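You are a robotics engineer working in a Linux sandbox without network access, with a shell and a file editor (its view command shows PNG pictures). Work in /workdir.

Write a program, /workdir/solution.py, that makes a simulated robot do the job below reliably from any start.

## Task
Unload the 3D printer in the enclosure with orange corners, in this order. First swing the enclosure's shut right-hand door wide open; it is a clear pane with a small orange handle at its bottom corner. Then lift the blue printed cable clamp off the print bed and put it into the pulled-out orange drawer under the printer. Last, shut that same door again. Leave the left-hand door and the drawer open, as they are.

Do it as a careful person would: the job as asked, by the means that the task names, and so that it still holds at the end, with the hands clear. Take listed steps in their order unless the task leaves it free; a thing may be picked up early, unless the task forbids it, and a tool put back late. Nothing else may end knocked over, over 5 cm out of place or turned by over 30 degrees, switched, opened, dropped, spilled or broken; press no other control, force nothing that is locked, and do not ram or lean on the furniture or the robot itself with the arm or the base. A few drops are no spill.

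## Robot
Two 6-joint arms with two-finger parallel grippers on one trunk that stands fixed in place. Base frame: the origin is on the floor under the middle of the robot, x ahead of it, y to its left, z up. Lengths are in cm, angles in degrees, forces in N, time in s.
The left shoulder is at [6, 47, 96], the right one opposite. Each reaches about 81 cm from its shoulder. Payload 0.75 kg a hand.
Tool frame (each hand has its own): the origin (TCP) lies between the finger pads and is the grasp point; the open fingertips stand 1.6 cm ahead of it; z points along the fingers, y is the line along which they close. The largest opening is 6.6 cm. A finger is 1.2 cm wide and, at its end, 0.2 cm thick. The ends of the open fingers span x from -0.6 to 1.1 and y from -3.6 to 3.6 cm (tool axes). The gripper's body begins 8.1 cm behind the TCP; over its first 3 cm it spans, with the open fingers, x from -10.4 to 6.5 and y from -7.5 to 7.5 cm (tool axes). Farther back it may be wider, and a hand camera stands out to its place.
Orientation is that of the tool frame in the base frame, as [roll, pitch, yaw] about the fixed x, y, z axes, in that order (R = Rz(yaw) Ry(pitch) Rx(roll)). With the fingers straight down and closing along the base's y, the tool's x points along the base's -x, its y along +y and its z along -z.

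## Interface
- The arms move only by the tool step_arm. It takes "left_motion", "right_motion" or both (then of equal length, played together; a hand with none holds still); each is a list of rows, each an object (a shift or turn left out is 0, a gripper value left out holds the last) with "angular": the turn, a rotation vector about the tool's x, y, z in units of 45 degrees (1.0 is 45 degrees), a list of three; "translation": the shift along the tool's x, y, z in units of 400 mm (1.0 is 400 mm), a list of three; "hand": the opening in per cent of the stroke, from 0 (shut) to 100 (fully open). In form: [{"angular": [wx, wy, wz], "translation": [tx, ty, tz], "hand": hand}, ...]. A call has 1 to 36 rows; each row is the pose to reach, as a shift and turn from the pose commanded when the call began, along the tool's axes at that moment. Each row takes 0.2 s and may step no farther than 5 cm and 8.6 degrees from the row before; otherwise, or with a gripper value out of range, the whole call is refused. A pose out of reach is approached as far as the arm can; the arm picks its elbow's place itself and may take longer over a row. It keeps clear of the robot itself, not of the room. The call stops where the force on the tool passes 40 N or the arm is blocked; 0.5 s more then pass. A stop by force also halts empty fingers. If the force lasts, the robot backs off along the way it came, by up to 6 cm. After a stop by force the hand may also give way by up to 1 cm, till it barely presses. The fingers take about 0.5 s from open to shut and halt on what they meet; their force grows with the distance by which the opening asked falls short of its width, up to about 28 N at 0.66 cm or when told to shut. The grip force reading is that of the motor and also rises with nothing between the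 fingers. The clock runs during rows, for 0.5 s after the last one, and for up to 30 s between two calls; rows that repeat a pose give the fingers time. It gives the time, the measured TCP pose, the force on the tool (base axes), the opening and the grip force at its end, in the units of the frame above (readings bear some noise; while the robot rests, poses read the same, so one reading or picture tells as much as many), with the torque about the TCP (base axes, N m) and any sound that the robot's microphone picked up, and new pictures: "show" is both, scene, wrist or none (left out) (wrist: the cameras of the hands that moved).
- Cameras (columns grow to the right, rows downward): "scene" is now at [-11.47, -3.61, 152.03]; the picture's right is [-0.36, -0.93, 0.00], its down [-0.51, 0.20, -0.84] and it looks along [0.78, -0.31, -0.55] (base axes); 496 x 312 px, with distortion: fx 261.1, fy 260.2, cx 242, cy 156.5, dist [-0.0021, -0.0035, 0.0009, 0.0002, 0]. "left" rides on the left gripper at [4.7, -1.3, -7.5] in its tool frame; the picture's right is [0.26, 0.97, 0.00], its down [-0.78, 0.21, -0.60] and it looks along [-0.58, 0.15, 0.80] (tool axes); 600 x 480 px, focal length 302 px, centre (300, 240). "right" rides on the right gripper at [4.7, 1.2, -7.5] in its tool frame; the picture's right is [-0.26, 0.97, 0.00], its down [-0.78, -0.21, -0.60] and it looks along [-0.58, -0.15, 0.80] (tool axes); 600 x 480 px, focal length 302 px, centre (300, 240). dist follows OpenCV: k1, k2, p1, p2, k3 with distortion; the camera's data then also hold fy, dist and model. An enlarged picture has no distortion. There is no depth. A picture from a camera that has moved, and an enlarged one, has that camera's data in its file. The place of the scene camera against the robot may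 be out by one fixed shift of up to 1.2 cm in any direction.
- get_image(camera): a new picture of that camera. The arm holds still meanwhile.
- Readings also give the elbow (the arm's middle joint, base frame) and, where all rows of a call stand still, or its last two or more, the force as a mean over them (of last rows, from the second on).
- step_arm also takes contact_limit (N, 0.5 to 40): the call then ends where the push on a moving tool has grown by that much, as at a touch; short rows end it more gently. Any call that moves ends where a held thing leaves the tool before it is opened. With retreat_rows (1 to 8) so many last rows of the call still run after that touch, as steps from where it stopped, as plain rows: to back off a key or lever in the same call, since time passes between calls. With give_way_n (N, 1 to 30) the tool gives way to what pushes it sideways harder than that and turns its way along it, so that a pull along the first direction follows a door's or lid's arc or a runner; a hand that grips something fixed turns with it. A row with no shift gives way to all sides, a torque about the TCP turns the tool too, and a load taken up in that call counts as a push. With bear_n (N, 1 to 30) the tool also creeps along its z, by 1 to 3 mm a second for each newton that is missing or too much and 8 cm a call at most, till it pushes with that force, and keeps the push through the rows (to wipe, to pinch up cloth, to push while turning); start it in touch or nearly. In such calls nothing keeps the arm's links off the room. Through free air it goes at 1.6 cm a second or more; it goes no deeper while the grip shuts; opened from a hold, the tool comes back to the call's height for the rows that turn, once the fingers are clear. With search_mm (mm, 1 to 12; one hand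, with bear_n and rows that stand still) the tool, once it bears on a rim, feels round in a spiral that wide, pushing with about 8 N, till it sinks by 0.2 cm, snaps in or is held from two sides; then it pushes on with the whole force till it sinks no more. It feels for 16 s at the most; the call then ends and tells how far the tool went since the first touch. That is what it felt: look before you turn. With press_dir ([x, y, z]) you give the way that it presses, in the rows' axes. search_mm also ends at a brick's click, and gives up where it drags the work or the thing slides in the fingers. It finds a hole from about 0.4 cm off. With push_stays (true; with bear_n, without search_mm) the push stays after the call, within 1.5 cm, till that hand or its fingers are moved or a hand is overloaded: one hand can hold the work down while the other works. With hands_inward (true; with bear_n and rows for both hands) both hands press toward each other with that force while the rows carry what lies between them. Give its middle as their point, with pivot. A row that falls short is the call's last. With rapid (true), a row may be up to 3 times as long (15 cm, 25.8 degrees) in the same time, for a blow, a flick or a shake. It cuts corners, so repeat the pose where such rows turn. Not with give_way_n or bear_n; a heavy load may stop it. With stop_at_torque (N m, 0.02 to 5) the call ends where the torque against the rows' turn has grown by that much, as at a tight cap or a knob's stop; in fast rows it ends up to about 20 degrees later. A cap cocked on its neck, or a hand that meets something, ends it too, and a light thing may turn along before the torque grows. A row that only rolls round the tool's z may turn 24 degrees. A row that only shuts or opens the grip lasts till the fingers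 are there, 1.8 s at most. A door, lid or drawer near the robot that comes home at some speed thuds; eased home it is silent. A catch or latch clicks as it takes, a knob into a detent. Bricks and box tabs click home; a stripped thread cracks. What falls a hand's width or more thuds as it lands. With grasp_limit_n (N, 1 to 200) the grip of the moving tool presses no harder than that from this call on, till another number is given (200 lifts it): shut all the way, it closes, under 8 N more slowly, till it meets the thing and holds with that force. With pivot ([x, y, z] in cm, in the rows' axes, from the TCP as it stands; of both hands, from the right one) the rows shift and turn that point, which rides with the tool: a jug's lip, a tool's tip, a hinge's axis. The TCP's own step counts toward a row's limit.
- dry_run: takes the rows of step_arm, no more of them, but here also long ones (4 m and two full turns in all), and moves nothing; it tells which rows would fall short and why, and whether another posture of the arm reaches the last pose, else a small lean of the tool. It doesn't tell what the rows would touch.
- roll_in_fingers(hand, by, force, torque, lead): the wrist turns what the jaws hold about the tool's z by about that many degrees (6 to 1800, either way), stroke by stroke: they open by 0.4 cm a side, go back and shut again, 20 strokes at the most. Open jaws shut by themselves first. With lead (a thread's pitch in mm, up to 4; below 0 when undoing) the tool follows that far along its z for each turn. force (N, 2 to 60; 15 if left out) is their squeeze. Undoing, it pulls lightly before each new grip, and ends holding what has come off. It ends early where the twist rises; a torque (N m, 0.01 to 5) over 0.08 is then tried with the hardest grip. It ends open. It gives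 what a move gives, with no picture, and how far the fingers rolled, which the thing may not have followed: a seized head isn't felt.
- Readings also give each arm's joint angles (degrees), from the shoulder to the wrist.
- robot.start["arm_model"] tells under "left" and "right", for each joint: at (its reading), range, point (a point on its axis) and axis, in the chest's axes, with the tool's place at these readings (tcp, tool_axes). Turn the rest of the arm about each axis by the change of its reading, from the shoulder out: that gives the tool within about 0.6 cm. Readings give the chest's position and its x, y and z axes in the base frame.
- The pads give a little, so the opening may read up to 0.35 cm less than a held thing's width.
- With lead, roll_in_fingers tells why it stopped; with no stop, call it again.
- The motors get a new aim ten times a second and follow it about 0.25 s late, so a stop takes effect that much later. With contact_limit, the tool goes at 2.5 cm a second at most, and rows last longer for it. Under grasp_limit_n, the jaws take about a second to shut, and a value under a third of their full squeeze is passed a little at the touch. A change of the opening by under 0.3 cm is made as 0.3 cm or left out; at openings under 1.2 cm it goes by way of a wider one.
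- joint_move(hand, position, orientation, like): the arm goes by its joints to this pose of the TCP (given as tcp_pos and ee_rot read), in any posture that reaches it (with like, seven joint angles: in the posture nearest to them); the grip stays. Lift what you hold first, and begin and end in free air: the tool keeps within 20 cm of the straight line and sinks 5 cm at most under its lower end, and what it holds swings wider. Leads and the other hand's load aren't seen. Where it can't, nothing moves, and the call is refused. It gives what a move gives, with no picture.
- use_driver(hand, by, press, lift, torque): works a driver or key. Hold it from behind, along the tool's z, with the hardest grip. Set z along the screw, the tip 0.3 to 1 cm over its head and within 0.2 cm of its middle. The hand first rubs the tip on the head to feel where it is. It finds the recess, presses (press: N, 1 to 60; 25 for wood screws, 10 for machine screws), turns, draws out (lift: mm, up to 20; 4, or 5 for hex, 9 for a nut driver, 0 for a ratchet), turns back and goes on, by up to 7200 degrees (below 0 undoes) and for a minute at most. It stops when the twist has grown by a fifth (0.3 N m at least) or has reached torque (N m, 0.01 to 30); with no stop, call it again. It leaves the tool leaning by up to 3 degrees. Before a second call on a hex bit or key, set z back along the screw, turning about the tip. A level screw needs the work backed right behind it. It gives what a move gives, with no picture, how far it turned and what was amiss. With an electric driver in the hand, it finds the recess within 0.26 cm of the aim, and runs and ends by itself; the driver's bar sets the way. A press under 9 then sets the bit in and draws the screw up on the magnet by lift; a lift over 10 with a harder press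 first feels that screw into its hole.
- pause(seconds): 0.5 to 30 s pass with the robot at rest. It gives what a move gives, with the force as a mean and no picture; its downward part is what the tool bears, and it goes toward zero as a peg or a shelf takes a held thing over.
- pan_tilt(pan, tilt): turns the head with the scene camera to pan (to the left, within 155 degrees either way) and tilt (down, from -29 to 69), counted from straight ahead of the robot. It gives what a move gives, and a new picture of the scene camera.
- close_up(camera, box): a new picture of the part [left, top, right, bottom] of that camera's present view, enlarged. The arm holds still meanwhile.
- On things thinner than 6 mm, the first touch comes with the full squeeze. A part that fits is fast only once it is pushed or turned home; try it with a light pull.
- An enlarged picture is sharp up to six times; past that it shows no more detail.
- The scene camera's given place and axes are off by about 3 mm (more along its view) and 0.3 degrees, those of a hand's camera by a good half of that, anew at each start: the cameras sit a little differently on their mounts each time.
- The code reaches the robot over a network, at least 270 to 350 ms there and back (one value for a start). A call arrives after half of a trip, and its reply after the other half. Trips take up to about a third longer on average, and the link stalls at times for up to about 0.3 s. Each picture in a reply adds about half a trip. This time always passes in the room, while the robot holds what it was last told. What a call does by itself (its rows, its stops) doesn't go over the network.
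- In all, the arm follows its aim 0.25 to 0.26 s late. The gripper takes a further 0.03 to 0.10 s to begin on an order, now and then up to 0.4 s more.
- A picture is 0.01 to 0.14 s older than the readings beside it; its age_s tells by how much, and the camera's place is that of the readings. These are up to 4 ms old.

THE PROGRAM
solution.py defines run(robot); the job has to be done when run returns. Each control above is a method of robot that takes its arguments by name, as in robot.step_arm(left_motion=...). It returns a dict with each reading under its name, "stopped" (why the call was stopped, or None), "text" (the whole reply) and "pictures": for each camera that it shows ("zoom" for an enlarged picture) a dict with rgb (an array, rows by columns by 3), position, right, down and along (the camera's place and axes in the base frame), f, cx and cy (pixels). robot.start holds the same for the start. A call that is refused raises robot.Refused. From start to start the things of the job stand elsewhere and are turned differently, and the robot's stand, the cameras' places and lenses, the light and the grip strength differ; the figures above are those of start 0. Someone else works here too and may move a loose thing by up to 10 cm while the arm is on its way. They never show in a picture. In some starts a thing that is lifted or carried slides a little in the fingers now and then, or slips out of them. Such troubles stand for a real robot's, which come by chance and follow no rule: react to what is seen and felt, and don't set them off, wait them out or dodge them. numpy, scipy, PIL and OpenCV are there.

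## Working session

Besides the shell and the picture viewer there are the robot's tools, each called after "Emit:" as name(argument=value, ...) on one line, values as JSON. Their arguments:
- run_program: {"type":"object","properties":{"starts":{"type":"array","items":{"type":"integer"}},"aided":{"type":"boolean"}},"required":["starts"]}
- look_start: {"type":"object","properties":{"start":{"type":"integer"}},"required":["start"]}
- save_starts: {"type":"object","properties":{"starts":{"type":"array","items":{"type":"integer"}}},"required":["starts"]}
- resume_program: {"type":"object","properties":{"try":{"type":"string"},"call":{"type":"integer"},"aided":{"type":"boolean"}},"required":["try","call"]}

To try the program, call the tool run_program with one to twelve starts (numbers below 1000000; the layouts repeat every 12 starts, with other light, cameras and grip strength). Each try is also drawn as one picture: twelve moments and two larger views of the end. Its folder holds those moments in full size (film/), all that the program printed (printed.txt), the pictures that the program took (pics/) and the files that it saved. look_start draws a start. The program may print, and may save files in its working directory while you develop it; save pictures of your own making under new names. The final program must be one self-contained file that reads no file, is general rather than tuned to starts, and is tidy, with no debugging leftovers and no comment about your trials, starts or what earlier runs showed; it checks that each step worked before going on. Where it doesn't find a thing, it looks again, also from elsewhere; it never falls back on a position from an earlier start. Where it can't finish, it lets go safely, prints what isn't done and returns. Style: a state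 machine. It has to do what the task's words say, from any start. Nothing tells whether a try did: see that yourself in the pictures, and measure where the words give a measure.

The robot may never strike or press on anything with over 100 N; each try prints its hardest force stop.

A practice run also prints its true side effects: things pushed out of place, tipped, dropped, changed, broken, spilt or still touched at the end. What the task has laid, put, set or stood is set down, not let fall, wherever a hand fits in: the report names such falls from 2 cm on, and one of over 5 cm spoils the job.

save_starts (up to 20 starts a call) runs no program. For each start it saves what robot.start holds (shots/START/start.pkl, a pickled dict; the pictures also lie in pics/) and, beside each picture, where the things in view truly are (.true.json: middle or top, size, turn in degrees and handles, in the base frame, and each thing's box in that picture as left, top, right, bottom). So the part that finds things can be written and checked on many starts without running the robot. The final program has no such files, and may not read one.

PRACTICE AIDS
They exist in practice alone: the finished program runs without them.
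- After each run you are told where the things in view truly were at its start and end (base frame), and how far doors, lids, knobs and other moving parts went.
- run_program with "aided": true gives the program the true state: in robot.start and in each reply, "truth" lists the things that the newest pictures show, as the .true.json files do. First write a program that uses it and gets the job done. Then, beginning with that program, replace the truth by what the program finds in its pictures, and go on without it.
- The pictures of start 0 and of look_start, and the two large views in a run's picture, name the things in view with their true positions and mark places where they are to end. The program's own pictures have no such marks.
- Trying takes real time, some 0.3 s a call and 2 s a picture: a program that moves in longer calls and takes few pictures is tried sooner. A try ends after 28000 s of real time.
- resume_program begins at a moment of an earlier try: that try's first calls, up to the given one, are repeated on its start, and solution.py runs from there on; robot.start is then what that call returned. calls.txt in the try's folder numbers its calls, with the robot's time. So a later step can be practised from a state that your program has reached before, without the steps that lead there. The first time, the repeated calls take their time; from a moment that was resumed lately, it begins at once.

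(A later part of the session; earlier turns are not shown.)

```bash
cd /workdir/dev; cat p4.py p5.py; cat dbg.py; cat grips.py; cat build.sh
```

```text
# -------------------------------------------------------------------------------------- moving

STIFFNESS = vec(1.7, 2.4, 3.0, 0.85, 0.85, 0.85)    # N m for a degree that a joint is held back
FRICTION_LEADS = np.array([(-0.15, -0.5, -0.65, -0.3, -0.3, -0.3),     # going down
                           (0.15, 0.5, 0.3, 0.3, 0.3, 0.3)])           # going up


class Stopped(Setback):
    """A move was ended by the robot."""


class Arm(ArmModel):
    """A real arm: it allows for its joints' friction and for the error of their readings."""

    def __init__(self, robot, hand, room):
        model = robot.start["arm_model"][hand]
        super().__init__(room, np.add(robot.start["chest position"], model["point"][1]),
                         np.delete(model["range"], 2, axis=0))
        self.robot, self.hand = robot, hand
        self.mount = np.zeros(6)        # shift and turn of the hand's camera on its mount
        self.sightings = []
        self.rising = np.ones(6, int)   # which way each joint last turned
        self.sag = 1.7                  # the shoulder's extra lead for lifting the stretched arm
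        self.trim = np.zeros(3)         # what the commands need on top of the joints' leads
        self.opening = FULL_OPENING
        self.clicks = 0                 # how many have been heard during its moves
        self.note(robot.start)
        self.command = forward(self.reading)

    def note(self, reply):
        self.reply = reply
        self.clicks += "click" in reply["text"]
        self.width = reply[f"{self.hand}_grip_width"]
        self.force = np.array(reply[f"{self.hand}_wrist_force"])
        rot = Rotation.from_euler("xyz", reply[f"{self.hand}_ee_rot"], degrees=True).as_matrix()
        self.reading = inverse(np.array(reply[f"{self.hand}_tcp_pos"]) - self.shoulder, rot)

    @property
    def q(self):
        return self.reading + self.offsets

    @staticmethod
    def stretch(q):
        elbow, wrist, _ = links(q)
        return max((elbow + 1.2 * wrist) @ turn(2, q[0])[:, 0] / 80, 0)

    def lead(self, q, push):
        """How far the joints' commands have to be ahead: for their friction, or for a push."""
        leads = FRICTION_LEADS.copy()
        leads[0, 1] -= self.sag * self.stretch(q)
        if push is None:
            return leads[self.rising, range(6)]
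        levers = (self.pose(q + 0.01 * np.eye(6))[0] - self.pose(q)[0]) / np.radians(0.01) / 100
        return leads.mean(0) + levers @ push / STIFFNESS

    def send(self, poses):
        """Play commanded poses as rows."""
        rows = [self.command]
        for tcp, rot in poses:
            start, axes = rows[-1]
            twist = rotvec(axes.T @ rot)
            parts = int(max(np.linalg.norm(tcp - start) / 4.5, np.linalg.norm(twist) / 7.5)) + 1
            rows += [(start + share * (tcp - start), axes @ from_rotvec(share * twist))
                     for share in np.linspace(0, 1, parts + 1)[1:]]
        rows = rows[1:]
        while rows:
            origin, axes = self.command
            part = list(itertools.takewhile(
                lambda row: np.linalg.norm(rotvec(axes.T @ row[1])) < 150, rows[:36]))
            motion = [{"translation": ((tcp - origin) @ axes / 40).tolist(),
                       "angular": (rotvec(axes.T @ rot) / 45).tolist(),
                       "hand": 100 * self.opening / FULL_OPENING} for tcp, rot in part]
            self.note(self.robot.step_arm(**{f"{self.hand}_motion": motion}))
            if self.reply["stopped"]:
                self.halt(self.reply["stopped"])
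            if "out of reach" in self.reply["text"]:
                self.shyness += 0.4
                self.halt("has come to the end of its reach")
            self.command, rows = part[-1], rows[len(part):]

    def halt(self, reason):
        """Begin afresh from where the arm has come to a stand."""
        self.command = forward(self.reading + self.lead(self.q, np.zeros(3)))
        self.trim = np.zeros(3)
        raise Stopped(f"the {self.hand} arm {reason}")

    def drive(self, path, pace, touching=False, push=None):
        """Go along a joint path, by pace cm a row (a number or a function of the postures)."""
        paces = np.broadcast_to(pace(path) if callable(pace) else pace, len(path))
        times = np.r_[0, np.cumsum(travel(path[:-1], path[1:]) / paces[1:] + 1e-9)]
        rows = np.linspace(0, times[-1], int(times[-1]) + 2)[1:]
        poses, extreme, was_rising = [], path[0], self.rising[1]
        for q in np.array([np.interp(rows, times, joint) for joint in path.T]).T:
            back = (extreme - q) * (2 * self.rising - 1)
            reverses = back > 0.12 / JOINT_LEVERS
            extreme = np.where(reverses | (back < 0), q, extreme)
            self.rising = self.rising ^ reverses
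            tcp, rot = forward(extreme - self.offsets + self.lead(q, push))
            poses.append((tcp + self.trim, rot))
        self.send(poses + poses[-1:])
        if self.miss(path[-1]) > 4 and push is None:
            self.halt("has not got where it was sent")
        if not touching:
            self.learn(extreme, self.rising[1] != was_rising and travel(path[0], path[-1]) < 12)

    def learn(self, goal, shoulder_reversed):
        """Let the commands make up for what the arm has just missed its goal by."""
        miss = forward(goal - self.offsets)[0] - forward(self.reading)[0]
        if shoulder_reversed and self.stretch(goal) > 0.3:
            lever = np.cross(turn(2, goal[0])[:, 1], forward(goal)[0]) * np.radians(1)
            short = miss @ lever / (lever @ lever)
            change = short * (2 * self.rising[1] - 1) / self.stretch(goal)
            self.sag = np.clip(self.sag + 0.7 * change, 0.5, 3.0)
            miss = miss if self.rising[1] else miss - 0.7 * short * lever
        self.trim = np.clip(self.trim + miss, -1.8, 1.8)

    def follow(self, path, pace, touching=False, push=None):
        """Drive along a path, and go on after the stops that mean nothing.

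        A stretched arm's friction alone can pass for a push, and a pane that has brushed both
        open fingers for a thing that was held. A move into touch may be stopped at its very end.
        """
        path = densify(path, 0.25)
        while True:
            try:
                self.drive(path, pace, touching, push)
                return
            except Stopped as stop:
                done = travel(self.q, path).argmin()
                if "left the tool" in str(stop):
                    harmless = self.opening > 0
                else:
                    harmless = "force" in str(stop) and push is None and self.q[2] < 60
                if touching and self.miss(path[-1]) < 0.6:
                    return
                if not harmless or done < 2:
                    raise
                path = np.array([self.q, *path[min(done + 1, len(path) - 1):]])

    def miss(self, goal):
        (p0, p1), (r0, r1) = forward([self.q, goal])
        return np.linalg.norm(p1 - p0) + 0.05 * np.linalg.norm(rotvec(r0.T @ r1))

    def reach(self, tcp, rot):
        """Joint angles for tool poses, which may fall a trifle short of those too far off."""
        wrist = tcp - HAND * rot[..., 2] - self.room.from_base(self.shoulder)
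        span = np.linalg.norm(wrist, axis=-1, keepdims=True)
        q = self.solve(tcp - wrist / span * np.clip(span - LONGEST_SPAN, 0, 0.8), rot)
        if np.isnan(q).any():
            raise Setback(f"a pose is out of the {self.hand} arm's reach")
        return q

    def go(self, goal):
        """Go to a posture through free air, slowly where it is tight."""
        def pace(q):
            return np.clip(1.5 * self.clearance(q, self.opening), 1.5, 5.0)
        self.follow(route(self, self.q, goal, self.opening), pace)

    def glide(self, tcp, rot, pace=1.0, within=0.25, touching=False):
        """Take the tool straight to a pose nearby; in free air, make up for what it misses by."""
        start, axes = self.pose(self.q)
        share = np.linspace(0, 1, 6)[1:, None]
        path = self.reach(start + share * (tcp - start),
                          axes @ from_rotvec(share * rotvec(axes.T @ rot)))
        self.follow([self.q, *path], pace, touching)
        for _ in range(3):
            if not touching and self.miss(path[-1]) > within:
                self.follow([self.q, path[-1]], 0.7)

    def bear(self, posture, force):
        """Push along the enclosure's x, with the force turned a little toward the arm's own line.

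        Straight across that line, the friction of shoulder and elbow would lock the arm.
        """
        heading = np.clip(0.55 * (self.q[0] - self.room.site[3]), -28, 28)
        with contextlib.suppress(Stopped):
            self.follow([self.q, posture], 0.5, True, force * turn(2, heading)[:, 0])

    def grip(self, opening):
        if opening != self.opening:
            self.opening = opening
            self.send([self.command] * 3)

    def holds(self, widths):
        return self.opening == 0 and widths[0] < self.width < widths[1]

    def body(self):
        centres, radii = self.balls(self.q[None], FULL_OPENING)
        return np.c_[centres[0], radii]

    def look(self):
        self.picture = self.robot.get_image(camera=self.hand)["pictures"][self.hand]
        return self.view()

    def view(self):
        """The picture that the hand has just taken, placed where its camera is believed to be."""
        tcp, rot = forward(self.reading)
        view = View(self.picture).moved(rot.T, -rot.T @ (tcp + self.shoulder))
        self.camera = view.eye, view.axes
        view.eye, view.axes = self.mounted(self.mount)
        view.covers = [finger.moved(np.eye(3), vec(0, side * self.width / 2, 0))
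                       for finger, side in zip(FINGERS, (-1, 1))]
        return view.moved(*self.pose(self.q)[::-1])

    def mounted(self, mount):
        eye, axes = self.camera
        return eye + axes @ mount[:3], axes @ from_rotvec(mount[3:])


class Calibration:
    """Joint offsets, camera mounts and the enclosure's site, from what the hands have seen."""

    SITE_SPREAD = vec(0.8, 0.8, 0.5, 0.7)
    ARM_SPREAD = vec(0.5, 0.5, 0.5, 2.5, 2.5, 2.5, 0.17, 0.17, 0.3, 0.2, 0.2, 0.2)
    POSE_NOISE = vec(0.12, 0.12, 0.12, 0.25, 0.25, 0.25)

    def __init__(self, room, arms):
        self.room, self.arms, self.first_site = room, arms, room.site.copy()
        self.values = np.zeros(4 + 12 * len(arms))
        self.spread = np.r_[self.SITE_SPREAD, np.tile(self.ARM_SPREAD, len(arms))]

    def add(self, arm, view, fit):
        """Take in a fit of the landmarks to a hand's picture, unless it belies all the others."""
        cost = np.sum(self.misses(self.values) ** 2) / 2
        seen = view.moved(*fit.inverse())
        noise = np.linalg.inv(fit.information) + np.diag(self.POSE_NOISE ** 2)
        arm.sightings.append((arm.reading, seen.eye, seen.axes, fit.pivot,
                              np.linalg.inv(np.linalg.cholesky(noise))))
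        result = least_squares(self.misses, self.values, x_scale=self.spread)
        credible = result.cost < cost + 25
        if credible:
            self.values = result.x
        else:
            arm.sightings.pop()
        self.misses(self.values)
        return credible

    def misses(self, values):
        self.room.site = self.first_site + values[:4]
        misses = [values / self.spread]
        for arm, own in zip(self.arms, values[4:].reshape(-1, 12)):
            arm.offsets, arm.mount = own[:6], own[6:]
            if arm.sightings:
                readings, eyes, axes, pivots, weights = map(np.array, zip(*arm.sightings))
                tcp, rot = arm.pose(readings + arm.offsets)
                eye, view_axes = arm.mounted(arm.mount)
                error = rot @ view_axes @ axes.transpose(0, 2, 1)
                shift = tcp + rot @ eye + apply(error, pivots - eyes) - pivots
                miss = apply(weights, np.c_[shift, rotvec(error)])
                miss[-1] *= 2
                misses.append(miss.ravel())
        return np.concatenate(misses)


class Head:
    """The scene camera, with its own idea of where the enclosure stands."""

    def __init__(self, robot):
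        self.robot = robot
        self.picture = robot.start["pictures"]["scene"]
        self.rot, self.shift = np.eye(3), np.zeros(3)

    def turn_to(self, pan, tilt):
        self.picture = self.robot.pan_tilt(pan=float(pan), tilt=float(tilt))["pictures"]["scene"]

    def face(self, point):
        x, y, z = (point - self.shift) @ self.rot - self.picture["position"]
        self.turn_to(np.degrees(np.arctan2(y, x)), np.degrees(np.arctan2(-z, np.hypot(x, y))))

    def whole_view(self):
        return View(self.picture).moved(self.rot, self.shift)

    def close_view(self, points):
        view = self.whole_view()
        pixels = np.clip(view.project(points), 0, view.size - 1)
        box = [*np.floor(pixels.min(0)), *np.ceil(pixels.max(0))]
        reply = self.robot.close_up(camera="scene", box=[int(edge) for edge in box])
        return View(reply["pictures"]["zoom"]).moved(self.rot, self.shift)

    def find_enclosure(self, pan):
        """Whether the enclosure shows with the head at this pan (None: as it stands)."""
        if pan is not None:
            self.turn_to(pan, 35)
        site = search_enclosure(View(self.picture))
        self.rot = turn(2, -site[3])
        self.shift = -self.rot @ site[:3]
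        return self.align(self.whole_view(), 30)

    def align(self, view, least_support):
        fit = Fit(view, LANDMARKS, vec(0, 20, 0), (1.5, 1.5, 1, 0.3, 0.3, 3), search=False)
        if fit.support < least_support or fit.share < 0.45:
            return False
        rot, shift = fit.inverse()
        self.rot, self.shift = rot @ self.rot, rot @ self.shift + shift
        return True

    def site(self):
        middle = vec(0, 20, 0)
        yaw = -rotvec(self.rot)[2]
        return vec(*((middle - self.shift) @ self.rot - turn(2, yaw) @ middle), yaw)


# ---------------------------------------------------------------------------------- the station

SHUT_WITHIN = 1.2   # a door that shows no larger angle is shut
DOOR_SWEEP = apply(turn(2, np.arange(0, 131, 10)), vec(0, 23, 1))
DRAWER_REGION = corners(-17, 3, 3, 22, -10, -5)
CLAMP_REGION = np.r_[corners(1, 30, 0, 44, 0, 8), DRAWER_REGION]


class Station:
    """The robot at the enclosure: it measures the room and has one arm at work at a time."""

    def __init__(self, robot):
        self.head = Head(robot)
        if not any(self.head.find_enclosure(pan) for pan in (None, 0, -35, 35)):
            raise Setback("the enclosure is not in sight")
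        self.room = Room(self.head.site())
        self.arms = [Arm(robot, hand, self.room) for hand in ("left", "right")]
        self.arm = self.arms[0]     # the one at work
        self.sighted = False        # whether its last picture showed the landmarks
        self.head.face(vec(-8, 16, 4))
        self.measure_left_door()
        self.homes = {}
        for arm, other in (self.arms, self.arms[::-1]):
            arm.other_arm = other.body()
            self.arm, self.homes[arm] = arm, folded_posture(arm)
            self.rest()
            other.other_arm = arm.body()
        if not self.head.align(self.head.close_view(corners(-3, 3, -4, 48, -10, 6)), 100):
            raise Setback("the enclosure's front is hidden")
        self.room.site = self.head.site()
        self.calibration = Calibration(self.room, self.arms)
        self.measure_left_door()
        self.measure_drawer()
        self.measure_door()

    def rest(self):
        """Fold the working arm up; tells whether it had to move."""
        home = self.homes[self.arm]
        away = travel(self.arm.q, home) > 6
        if away:
            self.arm.go(home)
        return away

    def employ(self, arm):
        """Set an arm to work. At first its hand is shown the printer, to calibrate it."""
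        if arm is not self.arm:
            self.rest()
        self.arm = arm
        for posture in [] if arm.sightings else viewpoints(arm, vec(3, 18, 2.5), 10):
            arm.go(posture)
            self.sight()
            if arm.sightings:
                break
        if not arm.sightings:
            raise Setback(f"the {arm.hand} hand's camera does not make out the enclosure")
        return arm

    def scenery(self):
        return LANDMARKS + drawer_at(self.room.drawer_front)

    def sight(self):
        """Look with the working hand, and correct its calibration by the landmarks that it sees."""
        arm, door = self.arm, door_at(self.room.door)
        fixed, loose = (self.scenery(), door) if self.room.door else (self.scenery() + door, [])
        view, tcp = arm.look(), arm.pose(arm.q)[0]
        fit = Fit(view, fixed, tcp, np.repeat((0.6, 1.5), 3), loose, search=False)
        if fit.share < (0.45 if arm.sightings else 0.8):
            fit = max(fit, Fit(view, fixed, tcp, np.repeat((1.2, 4.0), 3), loose),
                      key=lambda choice: choice.support)
        self.sighted = (fit.support >= 40 and fit.share >= 0.5
                        and self.calibration.add(arm, view, fit))
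        return arm.view()

    def views(self, region):
        """Ever more thorough looks at a region: by the head, with the arm folded up, by hand."""
        yield self.head.close_view(region)
        self.rest()
        yield self.head.close_view(region)
        for arm in self.arms:
            for height in (18, 6):
                for posture in viewpoints(arm, region.mean(0), height)[:1]:
                    self.employ(arm).go(posture)
                    yield self.sight()

    def find_setting(self, name, region, model, settings, scenery):
        for view in self.views(region):
            setting = best_setting(view, model, settings, scenery)
            if setting is not None:
                return setting, view
        raise Setback(f"{name} is not to be seen")

    def measure_left_door(self):
        view = self.head.close_view(corners(-22, 0, 36, 58, 0, 2))
        angle = best_setting(view, left_door_at, np.arange(60, 131, 0.7), LANDMARKS)
        if angle is not None:
            self.room.left_door = angle

    def measure_drawer(self):
        self.room.drawer_front, view = self.find_setting(
            "the pulled-out drawer", DRAWER_REGION, drawer_at, np.arange(-17, -6, 0.15), LANDMARKS)
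        self.room.drawer_contents = drawer_contents(view, self.room.drawer_front)

    def measure_door(self):
        angle, view = self.find_setting(
            "the door", DOOR_SWEEP, door_at, np.arange(-2, 133, 0.7), self.scenery())
        angle = refine_door(view, angle, self.scenery())
        self.room.door = angle if angle > SHUT_WITHIN else 0.0

    def find_clamp(self):
        """The clamp's pose, wherever it lies."""
        for view in self.views(CLAMP_REGION):
            for foot in clamp_sightings(view, self.room):
                if not view.covers:
                    view = self.head.close_view(foot + corners(-5, 5, -5, 5, 0, 2))
                pose = clamp_pose(view, foot)
                if clamp_overlap(view, pose) > 0.4:
                    return pose
        raise Setback("the clamp is not to be seen")


# ---- dev only: everything goes to log.txt / log.pkl
import pickle, time, builtins, traceback
np.set_printoptions(precision=2, suppress=True, linewidth=200)
LOG = {'moves': [], 'views': [], 'lines': []}
TRUTH = {}
NOW = {'t': 0, 'room': None}
def log(*a): LOG['lines'].append(f"{NOW['t']:5.0f} " + ' '.join(str(x) for x in a))
def print(*a): log('PRINT', *a); builtins.print(f"{NOW['t']:.0f}", *a)
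def truth():
    r, o = NOW['room'], ''
    if 'blue cable clamp' in TRUTH and r is not None:
        c = TRUTH['blue cable clamp']; piv = np.array(TRUTH['orange enclosure right door']['pivot'])
        o += f" TRUE clamp {np.array(c['centre']) - piv} yaw {c['yaw'] + 90:.0f} tilt {c['tilt']} door {TRUTH['orange enclosure right door']['now']}"
    return o
SEEN = {}
def changes():
    o = ''
    for name, t in TRUTH.items():
        if name in ('orange enclosure right door', 'blue cable clamp'): continue
        now = np.array(t['now'] if 'now' in t else t['centre'], float)
        if name in SEEN and np.abs(now - SEEN[name]).max() > (0.03 if 'now' in t else .15): o += f' MOVED {name} {SEEN[name]} -> {now}'; SEEN[name] = now
        SEEN.setdefault(name, now)
    return o
def keep(view, tag, solids=(), scenery=(), **more):
    LOG['views'].append(dict(tag=tag, jpg=cv2.imencode('.jpg', view.rgb[:, :, ::-1], [1, 95])[1], eye=view.eye, axes=view.axes, focal=view.focal, centre=view.centre, covers=[s.points for s in view.covers],
                             outline=outline(view, solids, scenery, 3)[1] if len(solids) else np.zeros((0, 2)), t=NOW['t'], **more))
    return len(LOG['views']) - 1
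class Spy:
    def __init__(s, r): s.r, s.start, s.Refused = r, r.start, r.Refused; s.take(r.start)
    def take(s, reply):
        NOW['t'] = reply.get('t', NOW['t'])
        for t in reply.get('truth', []) or []: TRUTH[t['name']] = t
        snd = [l for l in reply.get('text', '').split('\n') if 'sound' in l.lower() or 'click' in l or 'thud' in l]
        if snd: log('SOUND', snd, {k: v for k, v in reply.items() if 'sound' in k or 'hear' in k})
        if reply.get('stopped'): log('STOP', reply['stopped'])
        return reply
    def __getattr__(s, name): return lambda **k: s.take(getattr(s.r, name)(**k))
def wrap(owner, name, after):
    old = getattr(owner, name) if not isinstance(owner, dict) else owner[name]
    def new(*a, **k):
        t = time.process_time(); r = old(*a, **k); NOW['cpu'] = round(time.process_time() - t, 1); after(r, *a, **k); return r
    if isinstance(owner, dict): owner[name] = new
    else: setattr(owner, name, new)
_drive = Arm.drive
def drive(self, path, pace, touching=False, push=None):
    q0 = self.reading; NOW['room'] = self.room
    try: _drive(self, path, pace, touching, push)
    finally:
        LOG['moves'].append(dict(hand=self.hand, q0=q0, q=self.reading, cmd=inverse(*self.command), rising=self.rising.copy(), goal=path[-1] - self.offsets, touching=touching, F=self.force, t=self.reply['t'], stopped=self.reply['stopped'], path=path[::4], offsets=self.offsets))
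        p, R = self.pose(self.q); g = self.pose(path[-1])[0]
        log(f"  {self.hand[0]} p={p} miss={p - g} e={self.q[2]:.0f} up={self.rising[1]} trim={self.trim} F={self.force.round(0)} w={self.width} {'T' if touching else ''}{'' if push is None else round(float(np.linalg.norm(push)), 1)}" + changes())
Arm.drive = drive
wrap(Arm, 'grip', lambda r, s, o: log('  grip', round(o, 1), '->', s.width, changes()))
wrap(Fit, '__init__', lambda r, s, view, solids, pivot, spread, scenery=(), search=True: log('  fit', keep(view.moved(*s.inverse()), 'fit', solids, scenery), s.motion, s.support, round(s.share, 2)))
wrap(globals(), 'best_setting', lambda r, view, model, settings, scenery, slack=4: log('  setting', keep(view, 'set', model(r) if r is not None else [], scenery), r if r is None else round(r, 2)))
wrap(globals(), 'clamp_sightings', lambda r, view, room: log('  sightings', keep(view, 'search'), r))
wrap(globals(), 'refine_clamp', lambda r, view, pose, spread, search: log('  clamp', pose, '->', r, 'overlap %.2f -> %.2f' % (clamp_overlap(view, pose), clamp_overlap(view, r)), truth()))
wrap(globals(), 'route', lambda r, arm, a, b, o: log('  route', len(r), 'len %.0f' % travel(np.array(r[1:]), np.array(r[:-1])).sum(), 'gap %.1f' % arm.clearance(densify(r), o).min(), 'cpu', NOW['cpu']))
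wrap(globals(), 'best_swing', lambda r, *a: log('  swing', r.arm.hand, r.settings.tolist(), round(r.score, 2), 'cpu', NOW['cpu']))
wrap(Calibration, 'add', lambda r, s, arm, view, fit: log('  calib' + ('' if r else ' REJECTED'), 'site', s.room.site, 'off', arm.offsets, 'mount', arm.mount, 'chi', round(float((s.misses(s.values) ** 2).sum()), 1)))
wrap(Station, 'measure_door', lambda r, s: log('  door', round(s.room.door, 1), truth()))
wrap(Grasp, '__init__', lambda r, s, arm, clamp: log('  grasp', arm.hand, 'score %.1f gap %.1f skew %d dip %d' % (s.score, s.gap, s.skew, s.dip)))
wrap(Placement, '__init__', lambda r, s, *a: log('  place', s.spot, 'score %.1f gap %.1f dip %d tilt %d' % (s.score, s.gap, s.dip, s.tilt), 'cpu', NOW['cpu']))
_step = Job.step
def step(self, state):
    if state is not State.CHOOSE_STEP: log('==', state.name, truth())
    return _step(self, state)
Job.step = step
_run = run
def run(robot):
    try: _run(Spy(robot))
    except BaseException:
        log(traceback.format_exc()); raise
    finally:
        pickle.dump(LOG, open('log.pkl', 'wb')); open('log.txt', 'w').write('\n'.join(LOG['lines']) + '\n')
wrap(Rake, '__init__', lambda r, s, arm, clamp: log('  rake', arm.hand, 'score %.1f end %.1f' % (s.score, s.end), s.goal, s.rot[:, 2]))
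import glob,re,sys,numpy as np
num=lambda s:[float(x) for x in re.findall(r'-?\d+\.?\d*',s)]
rows=[]
for f in sorted(sum((glob.glob(f'../runs/{p}/log.txt') for p in sys.argv[1:]),[])):
    L=open(f).read().split('\n')
    for i,l in enumerate(L):
        if '== STOW_CLAMP' not in l or 'TRUE' not in l: continue
        j=max(k for k in range(i) if '== PICK_CLAMP' in L[k]); seg=L[j:i]
        try:
            g=max((x for x in seg if ' grasp ' in x and 'inf' not in x),key=lambda x:num(x.split('score')[1])[0]); skew,dip=num(g.split('skew')[1])[:2]
            c=[x for x in seg if '  clamp [' in x][-1]; est=num(c.split('->')[1])[:4]; y0=num(c.split('yaw')[1])[0]; y1,t1=num(l.split('yaw')[1])[:2]
            w=[num(x.split('->')[1])[0] for x in seg if 'grip 0 ' in x]; T=[x for x in seg if x.rstrip().endswith(' T')][-1]; m=num(T.split('miss=')[1])[:3]; Fz=num(T.split('F=')[1])[2]
            tilt=num([x for x in seg if ' place ' in x][0].split('tilt')[1])[0]
            P=next((x for x in L[i:i+16] if ' T' in x and 'p=' in x),None); pm=num(P.split('miss=')[1])[2] if P else np.nan
        except Exception as e: continue
        rows.append((abs(skew),f"{f[8:-8]:13s} {g.split()[2][0]} skew {skew:4.0f} dip {dip:3.0f} w {w} yawerr {(y1-y0-skew+90)%180-90:4.0f} tilt {t1:2.0f} zest {est[2]:.2f} zmiss {m[2]:5.2f} Fz {Fz:3.0f} | ptilt {tilt:2.0f} pmiss {pm:.2f}"))
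for r in sorted(rows): print(r[1])
#!/bin/bash
cd /workdir/dev; cat $(ls p[1-9].py) > sol.py; cat sol.py "$@" > ../solution.py
```

```bash
cd /workdir/dev; cat p1.py; ls /workdir /workdir/tries 2>/dev/null | head -80
```

```text
"""Unload the 3D printer: open the right door, put the clamp into the drawer, shut the door.

Lengths are in cm and angles in degrees. All planning is done in the enclosure's frame: its
origin is at the foot of the right door's hinge, x points into the enclosure, y to the left, z up.
"""
import collections
import contextlib
import copy
import enum
import itertools

import cv2
import numpy as np
from scipy.ndimage import map_coordinates
from scipy.optimize import least_squares
from scipy.spatial import ConvexHull
from scipy.spatial.distance import cdist
from scipy.spatial.transform import Rotation


# ------------------------------------------------------------------------------------ geometry

def vec(*values):
    return np.array(values, float)


def turn(axis, degrees):
    """Rotation matrices about the x (0), y (1) or z (2) axis."""
    angle = np.radians(np.asarray(degrees, float))
    i, j = (axis + 1) % 3, (axis + 2) % 3
    rot = np.zeros(angle.shape + (3, 3))
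    rot[..., axis, axis] = 1
    rot[..., i, i] = rot[..., j, j] = np.cos(angle)
    rot[..., j, i] = np.sin(angle)
    rot[..., i, j] = -np.sin(angle)
    return rot


def apply(rot, v):
    return (rot @ np.asarray(v, float)[..., None])[..., 0]


def rotvec(rot):
    return Rotation.from_matrix(rot).as_rotvec(degrees=True)


def from_rotvec(v):
    return Rotation.from_rotvec(v, degrees=True).as_matrix()


def aim(heading, dip, roll=0.0):
    """Tool axes with the fingers along this heading, dipped below the level and rolled."""
    return turn(2, heading) @ turn(1, 90 + np.asarray(dip, float)) @ turn(2, roll)


def grid(*axes):
    """One flat array per axis, which together hold every combination."""
    return np.array(list(itertools.product(*axes)), float).T


def corners(x0, x1, y0, y1, z0, z1):
    return grid((x0, x1), (y0, y1), (z0, z1)).T


def beads(start, end, count):
    return np.linspace(start, end, count, axis=-2)


# ------------------------------------------------------------------------ the room and the arms

TABLE_HEIGHT = 93.0
BED_Z = 6.5
DRAWER_FLOOR_Z = -9.9
DRAWER_Y = (4.0, 20.6)
DOOR_WIDTH = 21.8
LEFT_HINGE = vec(0, 44.2, 0)

FIXED_BOXES = (
    (0.5, 55.6, -5.5, 49.7, -5.0, 0.0),         # table top
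    (0.5, 55.6, -5.5, 49.7, 43.2, 62.0),        # roof and what stands on it
    (0.5, 5.7, -5.5, 0.0, -93.0, 43.2),         # right post
    (0.5, 5.7, 44.2, 49.7, -93.0, 43.2),        # left post
    (-1.0, 0.5, 45.7, 49.0, 3.0, 11.0),         # power button
    (5.0, 55.6, -5.0, -2.0, 0.0, 43.2),         # right pane
    (5.0, 55.6, 46.2, 49.2, 0.0, 43.2),         # left pane
    (1.6, 6.0, 5.3, 32.2, 0.0, 3.5),            # printer's panel, with its keys and dial
    (2.4, 6.0, 5.3, 32.2, 0.0, 5.1),
    (4.7, 30.0, 5.3, 32.2, 0.0, BED_Z),         # print bed and its tab
    (2.6, 5.0, 21.5, 29.5, 6.2, BED_Z),
    (22.5, 31.0, 8.5, 15.0, 26.5, 43.0),        # print head
    (27.0, 37.0, -2.0, 44.0, 27.5, 43.0),       # gantry
    (28.5, 39.0, 0.0, 7.5, 0.0, 43.0),          # right column
    (28.5, 39.0, 31.5, 44.0, 0.0, 43.0),        # left column
    (-1.8, 1.0, 21.8, 38.5, -10.2, -5.4),       # shut drawer
    (4.0, 60.0, -84.0, -27.5, -93.0, 62.0),     # the black enclosure and the room its door takes
    (-6.0, 4.0, -34.0, -30.6, 3.5, 57.0),
    (-17.4, -6.0, -32.0, -28.9, 3.5, 57.0))
DOOR_BOXES = np.array([(-0.3, 0.3, -0.5, DOOR_WIDTH, 0.3, 43.2),        # pane
                       (-2.9, 0.3, 18.6, DOOR_WIDTH, 0.3, 1.7)])        # handle
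TRUNK_BOXES = ((-20.0, 18.5, -62.0, 62.0, 0.0, 84.0), (-24.0, -7.0, -9.0, 9.0, 84.0, 160.0))
ARM_FOOT = (-12.0, 9.7, -9.4, 9.4, -96.0, -5.2)      # seen from the shoulder

UPPER_ARM, FOREARM, HAND = vec(5.955, 0, 30), 30.0, 19.97
LONGEST_SPAN = 60.2                                 # from the shoulder to the wrist
JOINT_LEVERS = vec(1.1, 1.1, 0.8, 0.3, 0.35, 0.2)   # how far a degree moves the hand
FULL_OPENING = 6.6
FINGERTIP = 1.6
FINGER_BALLS = np.array([  # x, y beyond the pad, z, radius
    (0.25, 0.1, 1.2, 0.5), (0.2, 0.4, -0.2, 0.8), (0.1, 0.8, -2.0, 1.2), (0.0, 1.4, -4.2, 1.7),
    (0.0, 2.1, -6.5, 2.1)])
HAND_BALLS = np.array(  # the rail, the bracket, the wrist
    [(0, y, -8.6, r) for y, r in ((-5.6, 2.4), (-2.8, 2.8), (0, 3.0), (2.8, 2.8), (5.6, 2.4))]
    + [(-8.2, 0, -10.6, 2.9), (-4.8, 0, -12.0, 2.3), (0, 0, -13.0, 3.0), (0, 0, -16.5, 3.2)])
CAMERA_BALL = vec(5.3, 1.35, -8.3, 1.4)
FOREARM_RADII = vec(3.6, 3.4, 3.3, 3.3, 3.3, 3.5, 3.8, 4.2, 4.6, 5.0, 5.3)
UPPER_ARM_RADII = np.full(8, 5.3)
NO_BALLS = np.zeros((0, 4))


def box_distance(points, boxes):
    """Signed distance of each point from the nearest of the axis-aligned boxes."""
    boxes = np.asarray(boxes, np.float32).reshape(-1, 3, 2)
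    points = np.moveaxis(points, -1, 0).astype(np.float32, order="C")
    best = np.full(points.shape[1:], np.inf, np.float32)
    for box in boxes:
        x, y, z = (np.maximum(low - p, p - high) for (low, high), p in zip(box, points))
        outside = np.sqrt(np.maximum(x, 0) ** 2 + np.maximum(y, 0) ** 2 + np.maximum(z, 0) ** 2)
        best = np.minimum(best, outside + np.minimum(np.maximum(np.maximum(x, y), z), 0))
    return best


def ball_distance(points, balls):
    """Signed distance of each point from the nearest of the balls (x, y, z, radius)."""
    if not len(balls) or not points.size:
        return np.full(points.shape[:-1], np.inf)
    apart = cdist(points.reshape(-1, 3), balls[:, :3]) - balls[:, 3]
    return apart.min(1).reshape(points.shape[:-1])


class Room:
    """What is known of the enclosure and of the things in it."""

    def __init__(self, site):
        self.site = np.array(site, float)   # the enclosure's x, y, z and yaw in the base frame
        self.door = 0.0
        self.left_door = 100.0
        self.drawer_front = -13.0
        self.drawer_contents = NO_BALLS
        self.clamp_balls = NO_BALLS

    def from_base(self, points):
        return (points - self.site[:3]) @ turn(2, self.site[3])

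    def to_base(self, points):
        return points @ turn(2, self.site[3]).T + self.site[:3]

    def drawer_walls(self):
        front, (right, left) = self.drawer_front, DRAWER_Y
        return [(x0, x1, y0, y1, -10.3, -5.5) for x0, x1, y0, y1 in (
            (front, front + 0.3, right, left), (front, 1, right, right + 0.3),
            (front, 1, left - 0.3, left))]

    def distance(self, points):
        """Distance from everything but the right door and the clamp."""
        floor = (self.drawer_front - 2, 1, *DRAWER_Y, -10.3, DRAWER_FLOOR_Z)
        mirrored = ((points - LEFT_HINGE) * vec(1, -1, 1)) @ turn(2, self.left_door)
        return np.min([box_distance(points, [*FIXED_BOXES, *self.drawer_walls(), floor]),
                       box_distance(mirrored, DOOR_BOXES) - 0.3,
                       ball_distance(points, self.drawer_contents)], axis=0)

    def shelter(self, points):
        """How far points lie inside the space low over the table and the drawer."""
        return -box_distance(points, [(0.0, 50, -2, 46, -5, 17),
                                      (self.drawer_front + 1, 8, 4.0, 20.6, -15, 17)])


def links(q):
    """Elbow and wrist, seen from the shoulder, and the tool's axes at joint angles q."""
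    upper = turn(2, q[..., 0]) @ turn(1, q[..., 1])
    fore = upper @ turn(1, q[..., 2])
    elbow = upper @ UPPER_ARM
    tool = fore @ turn(2, q[..., 3]) @ turn(1, q[..., 4]) @ turn(2, q[..., 5])
    return elbow, elbow + FOREARM * fore[..., 2], tool


def forward(q):
    """The TCP, seen from the shoulder, and the tool's axes at joint angles q."""
    _, wrist, rot = links(np.asarray(q, float))
    return wrist + HAND * rot[..., 2], rot


def inverse(tcp, rot):
    """Joint angles for tool poses that are given from the shoulder."""
    w = tcp - HAND * rot[..., 2]
    upper, kink = np.linalg.norm(UPPER_ARM), np.arctan2(UPPER_ARM[0], UPPER_ARM[2])
    cosine = ((w ** 2).sum(-1) - upper ** 2 - FOREARM ** 2) / (2 * upper * FOREARM)
    bend = np.arccos(np.clip(cosine, -1, 1))
    lift = (np.arctan2(np.hypot(w[..., 0], w[..., 1]), w[..., 2])
            - np.arctan2(FOREARM * np.sin(bend), upper + FOREARM * np.cos(bend)))
    waist = np.arctan2(w[..., 1], w[..., 0])
    m = turn(1, -np.degrees(lift + bend)) @ turn(2, -np.degrees(waist)) @ rot
    return np.degrees(np.stack([
        waist, lift - kink, bend + kink, np.arctan2(m[..., 1, 2], m[..., 0, 2]),
        np.arccos(np.clip(m[..., 2, 2], -1, 1)), np.arctan2(m[..., 2, 1], -m[..., 2, 0])], -1))


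class ArmModel:
    """An arm's poses and clearances in the enclosure's frame, in true joint angles."""

    def __init__(self, room, shoulder, limits):
        self.room, self.shoulder = room, shoulder
        self.low, self.high = limits[:, 0] + 8, limits[:, 1] - 8
        self.low[0], self.high[0] = -105, 105
        self.low[4] = 14            # the wrist stays bent one way, off its singular posture
        self.low[2] = 22            # the elbow is never quite straight
        self.offsets = np.zeros(6)  # true joint angles less their readings
        self.shyness = 0.5          # how far it stays from where the robot stops it to spare itself
        self.load = NO_BALLS        # what the hand holds, in the tool's frame
        self.other_arm = NO_BALLS   # the idle arm, in the base frame
        self.doubt = 0.0            # grows while a step keeps failing
        self.random = np.random.default_rng(0)

    def waver(self, scores):
        """The scores of plans, blurred by doubt so that one that fails is not repeated for ever."""
        return scores + self.random.normal(0, self.doubt, len(scores))

    def pose(self, q):
        tcp, rot = forward(q)
        return self.room.from_base(self.shoulder + tcp), turn(2, -self.room.site[3]) @ rot

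    def solve(self, tcp, rot):
        """Joint angles for tool poses; NaN where a pose is out of reach."""
        q = inverse(self.room.to_base(tcp) - self.shoulder, turn(2, self.room.site[3]) @ rot)
        return np.where(((q < self.low) | (q > self.high)).any(-1, keepdims=True), np.nan, q)

    def balls(self, q, opening):
        """Balls round the fingers, the load, the hand, the forearm and the upper arm, in order.

        Gives their centres in the base frame, and their radii.
        """
        elbow, wrist, rot = links(q)
        finger = FINGER_BALLS + vec(0, opening / 2, 0, 0)
        camera = CAMERA_BALL * vec(1, -np.sign(self.shoulder[1]), 1, 1)
        tool = np.r_[finger, finger * vec(1, -1, 1, 1), self.load, HAND_BALLS, [camera]]
        centres = np.concatenate([
            wrist[:, None] + (tool[:, :3] + vec(0, 0, HAND)) @ rot.transpose(0, 2, 1),
            beads(wrist, elbow, len(FOREARM_RADII)),
            beads(elbow * 7 / 8, elbow * 0, len(UPPER_ARM_RADII))], 1)
        return centres + self.shoulder, np.r_[tool[:, 3], FOREARM_RADII, UPPER_ARM_RADII]

    def clearance(self, q, opening, door=None, working=False):
        """Least gap to the surroundings for each posture; -inf for one that is out of reach.

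        The fingers of a working hand are meant to be at the door or the clamp, and may come
        closer to other things than the rest of the arm.
        """
        shape = q.shape[:-1]
        door = np.broadcast_to(self.room.door if door is None else door, shape).ravel()
        q = q.reshape(-1, 6)
        result = np.full(len(q), -np.inf)
        valid = ~np.isnan(q[:, 0])
        centres, radii = self.balls(q[valid], opening)
        points = self.room.from_base(centres)
        gap = np.minimum(self.room.distance(points), ball_distance(centres, self.other_arm) - 2)
        work_gap = np.minimum(box_distance(points @ turn(2, door[valid]), DOOR_BOXES),
                              ball_distance(points, self.room.clamp_balls))
        fingers = 2 * len(FINGER_BALLS)
        if working:
            work_gap[:, :fingers] = np.inf
            gap[:, :fingers] += np.tile(vec(1.5, 1.3, 1.2, 0.8, 0.4), 2)
            gap[:, fingers:fingers + len(self.load)] = np.inf
        elif len(self.load):    # what is carried stays where it could be taken up again if it fell
            middle = points[:, fingers:fingers + len(self.load)].mean(1)
            gap[:, 0] = np.minimum(gap[:, 0], self.room.shelter(middle) + 2)
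        result[valid] = np.minimum((np.minimum(gap, work_gap) - radii).min(1),
                                   2 * (self.own_gap(q[valid], opening) - self.shyness))
        return result.reshape(shape)

    def own_gap(self, q, opening):
        """Least gap to the robot itself, as it reckons it, or to the wrist's singular place."""
        centres, radii = self.balls(q - self.offsets, opening)
        count = len(radii) - len(FOREARM_RADII) - len(UPPER_ARM_RADII)
        tool, upper = centres[:, :count], centres[:, -len(UPPER_ARM_RADII):]
        squares = ((tool ** 2).sum(-1)[..., None] + (upper ** 2).sum(-1)[:, None]
                   - 2 * tool @ upper.transpose(0, 2, 1))
        own = np.minimum(np.sqrt(np.abs(squares.min(-1))) - 6.0,
                         box_distance(tool - self.shoulder, ARM_FOOT))
        outward = ((centres[:, count] - self.shoulder) * turn(2, q[:, 0])[..., 0]).sum(-1)
        return np.min([(own - radii[:count]).min(1), (outward - 5) / 2,
                       (box_distance(centres, TRUNK_BOXES) - radii).min(1)], axis=0)
/workdir:
dev
pics
runs
shots
solution.py
start0
tmp
```

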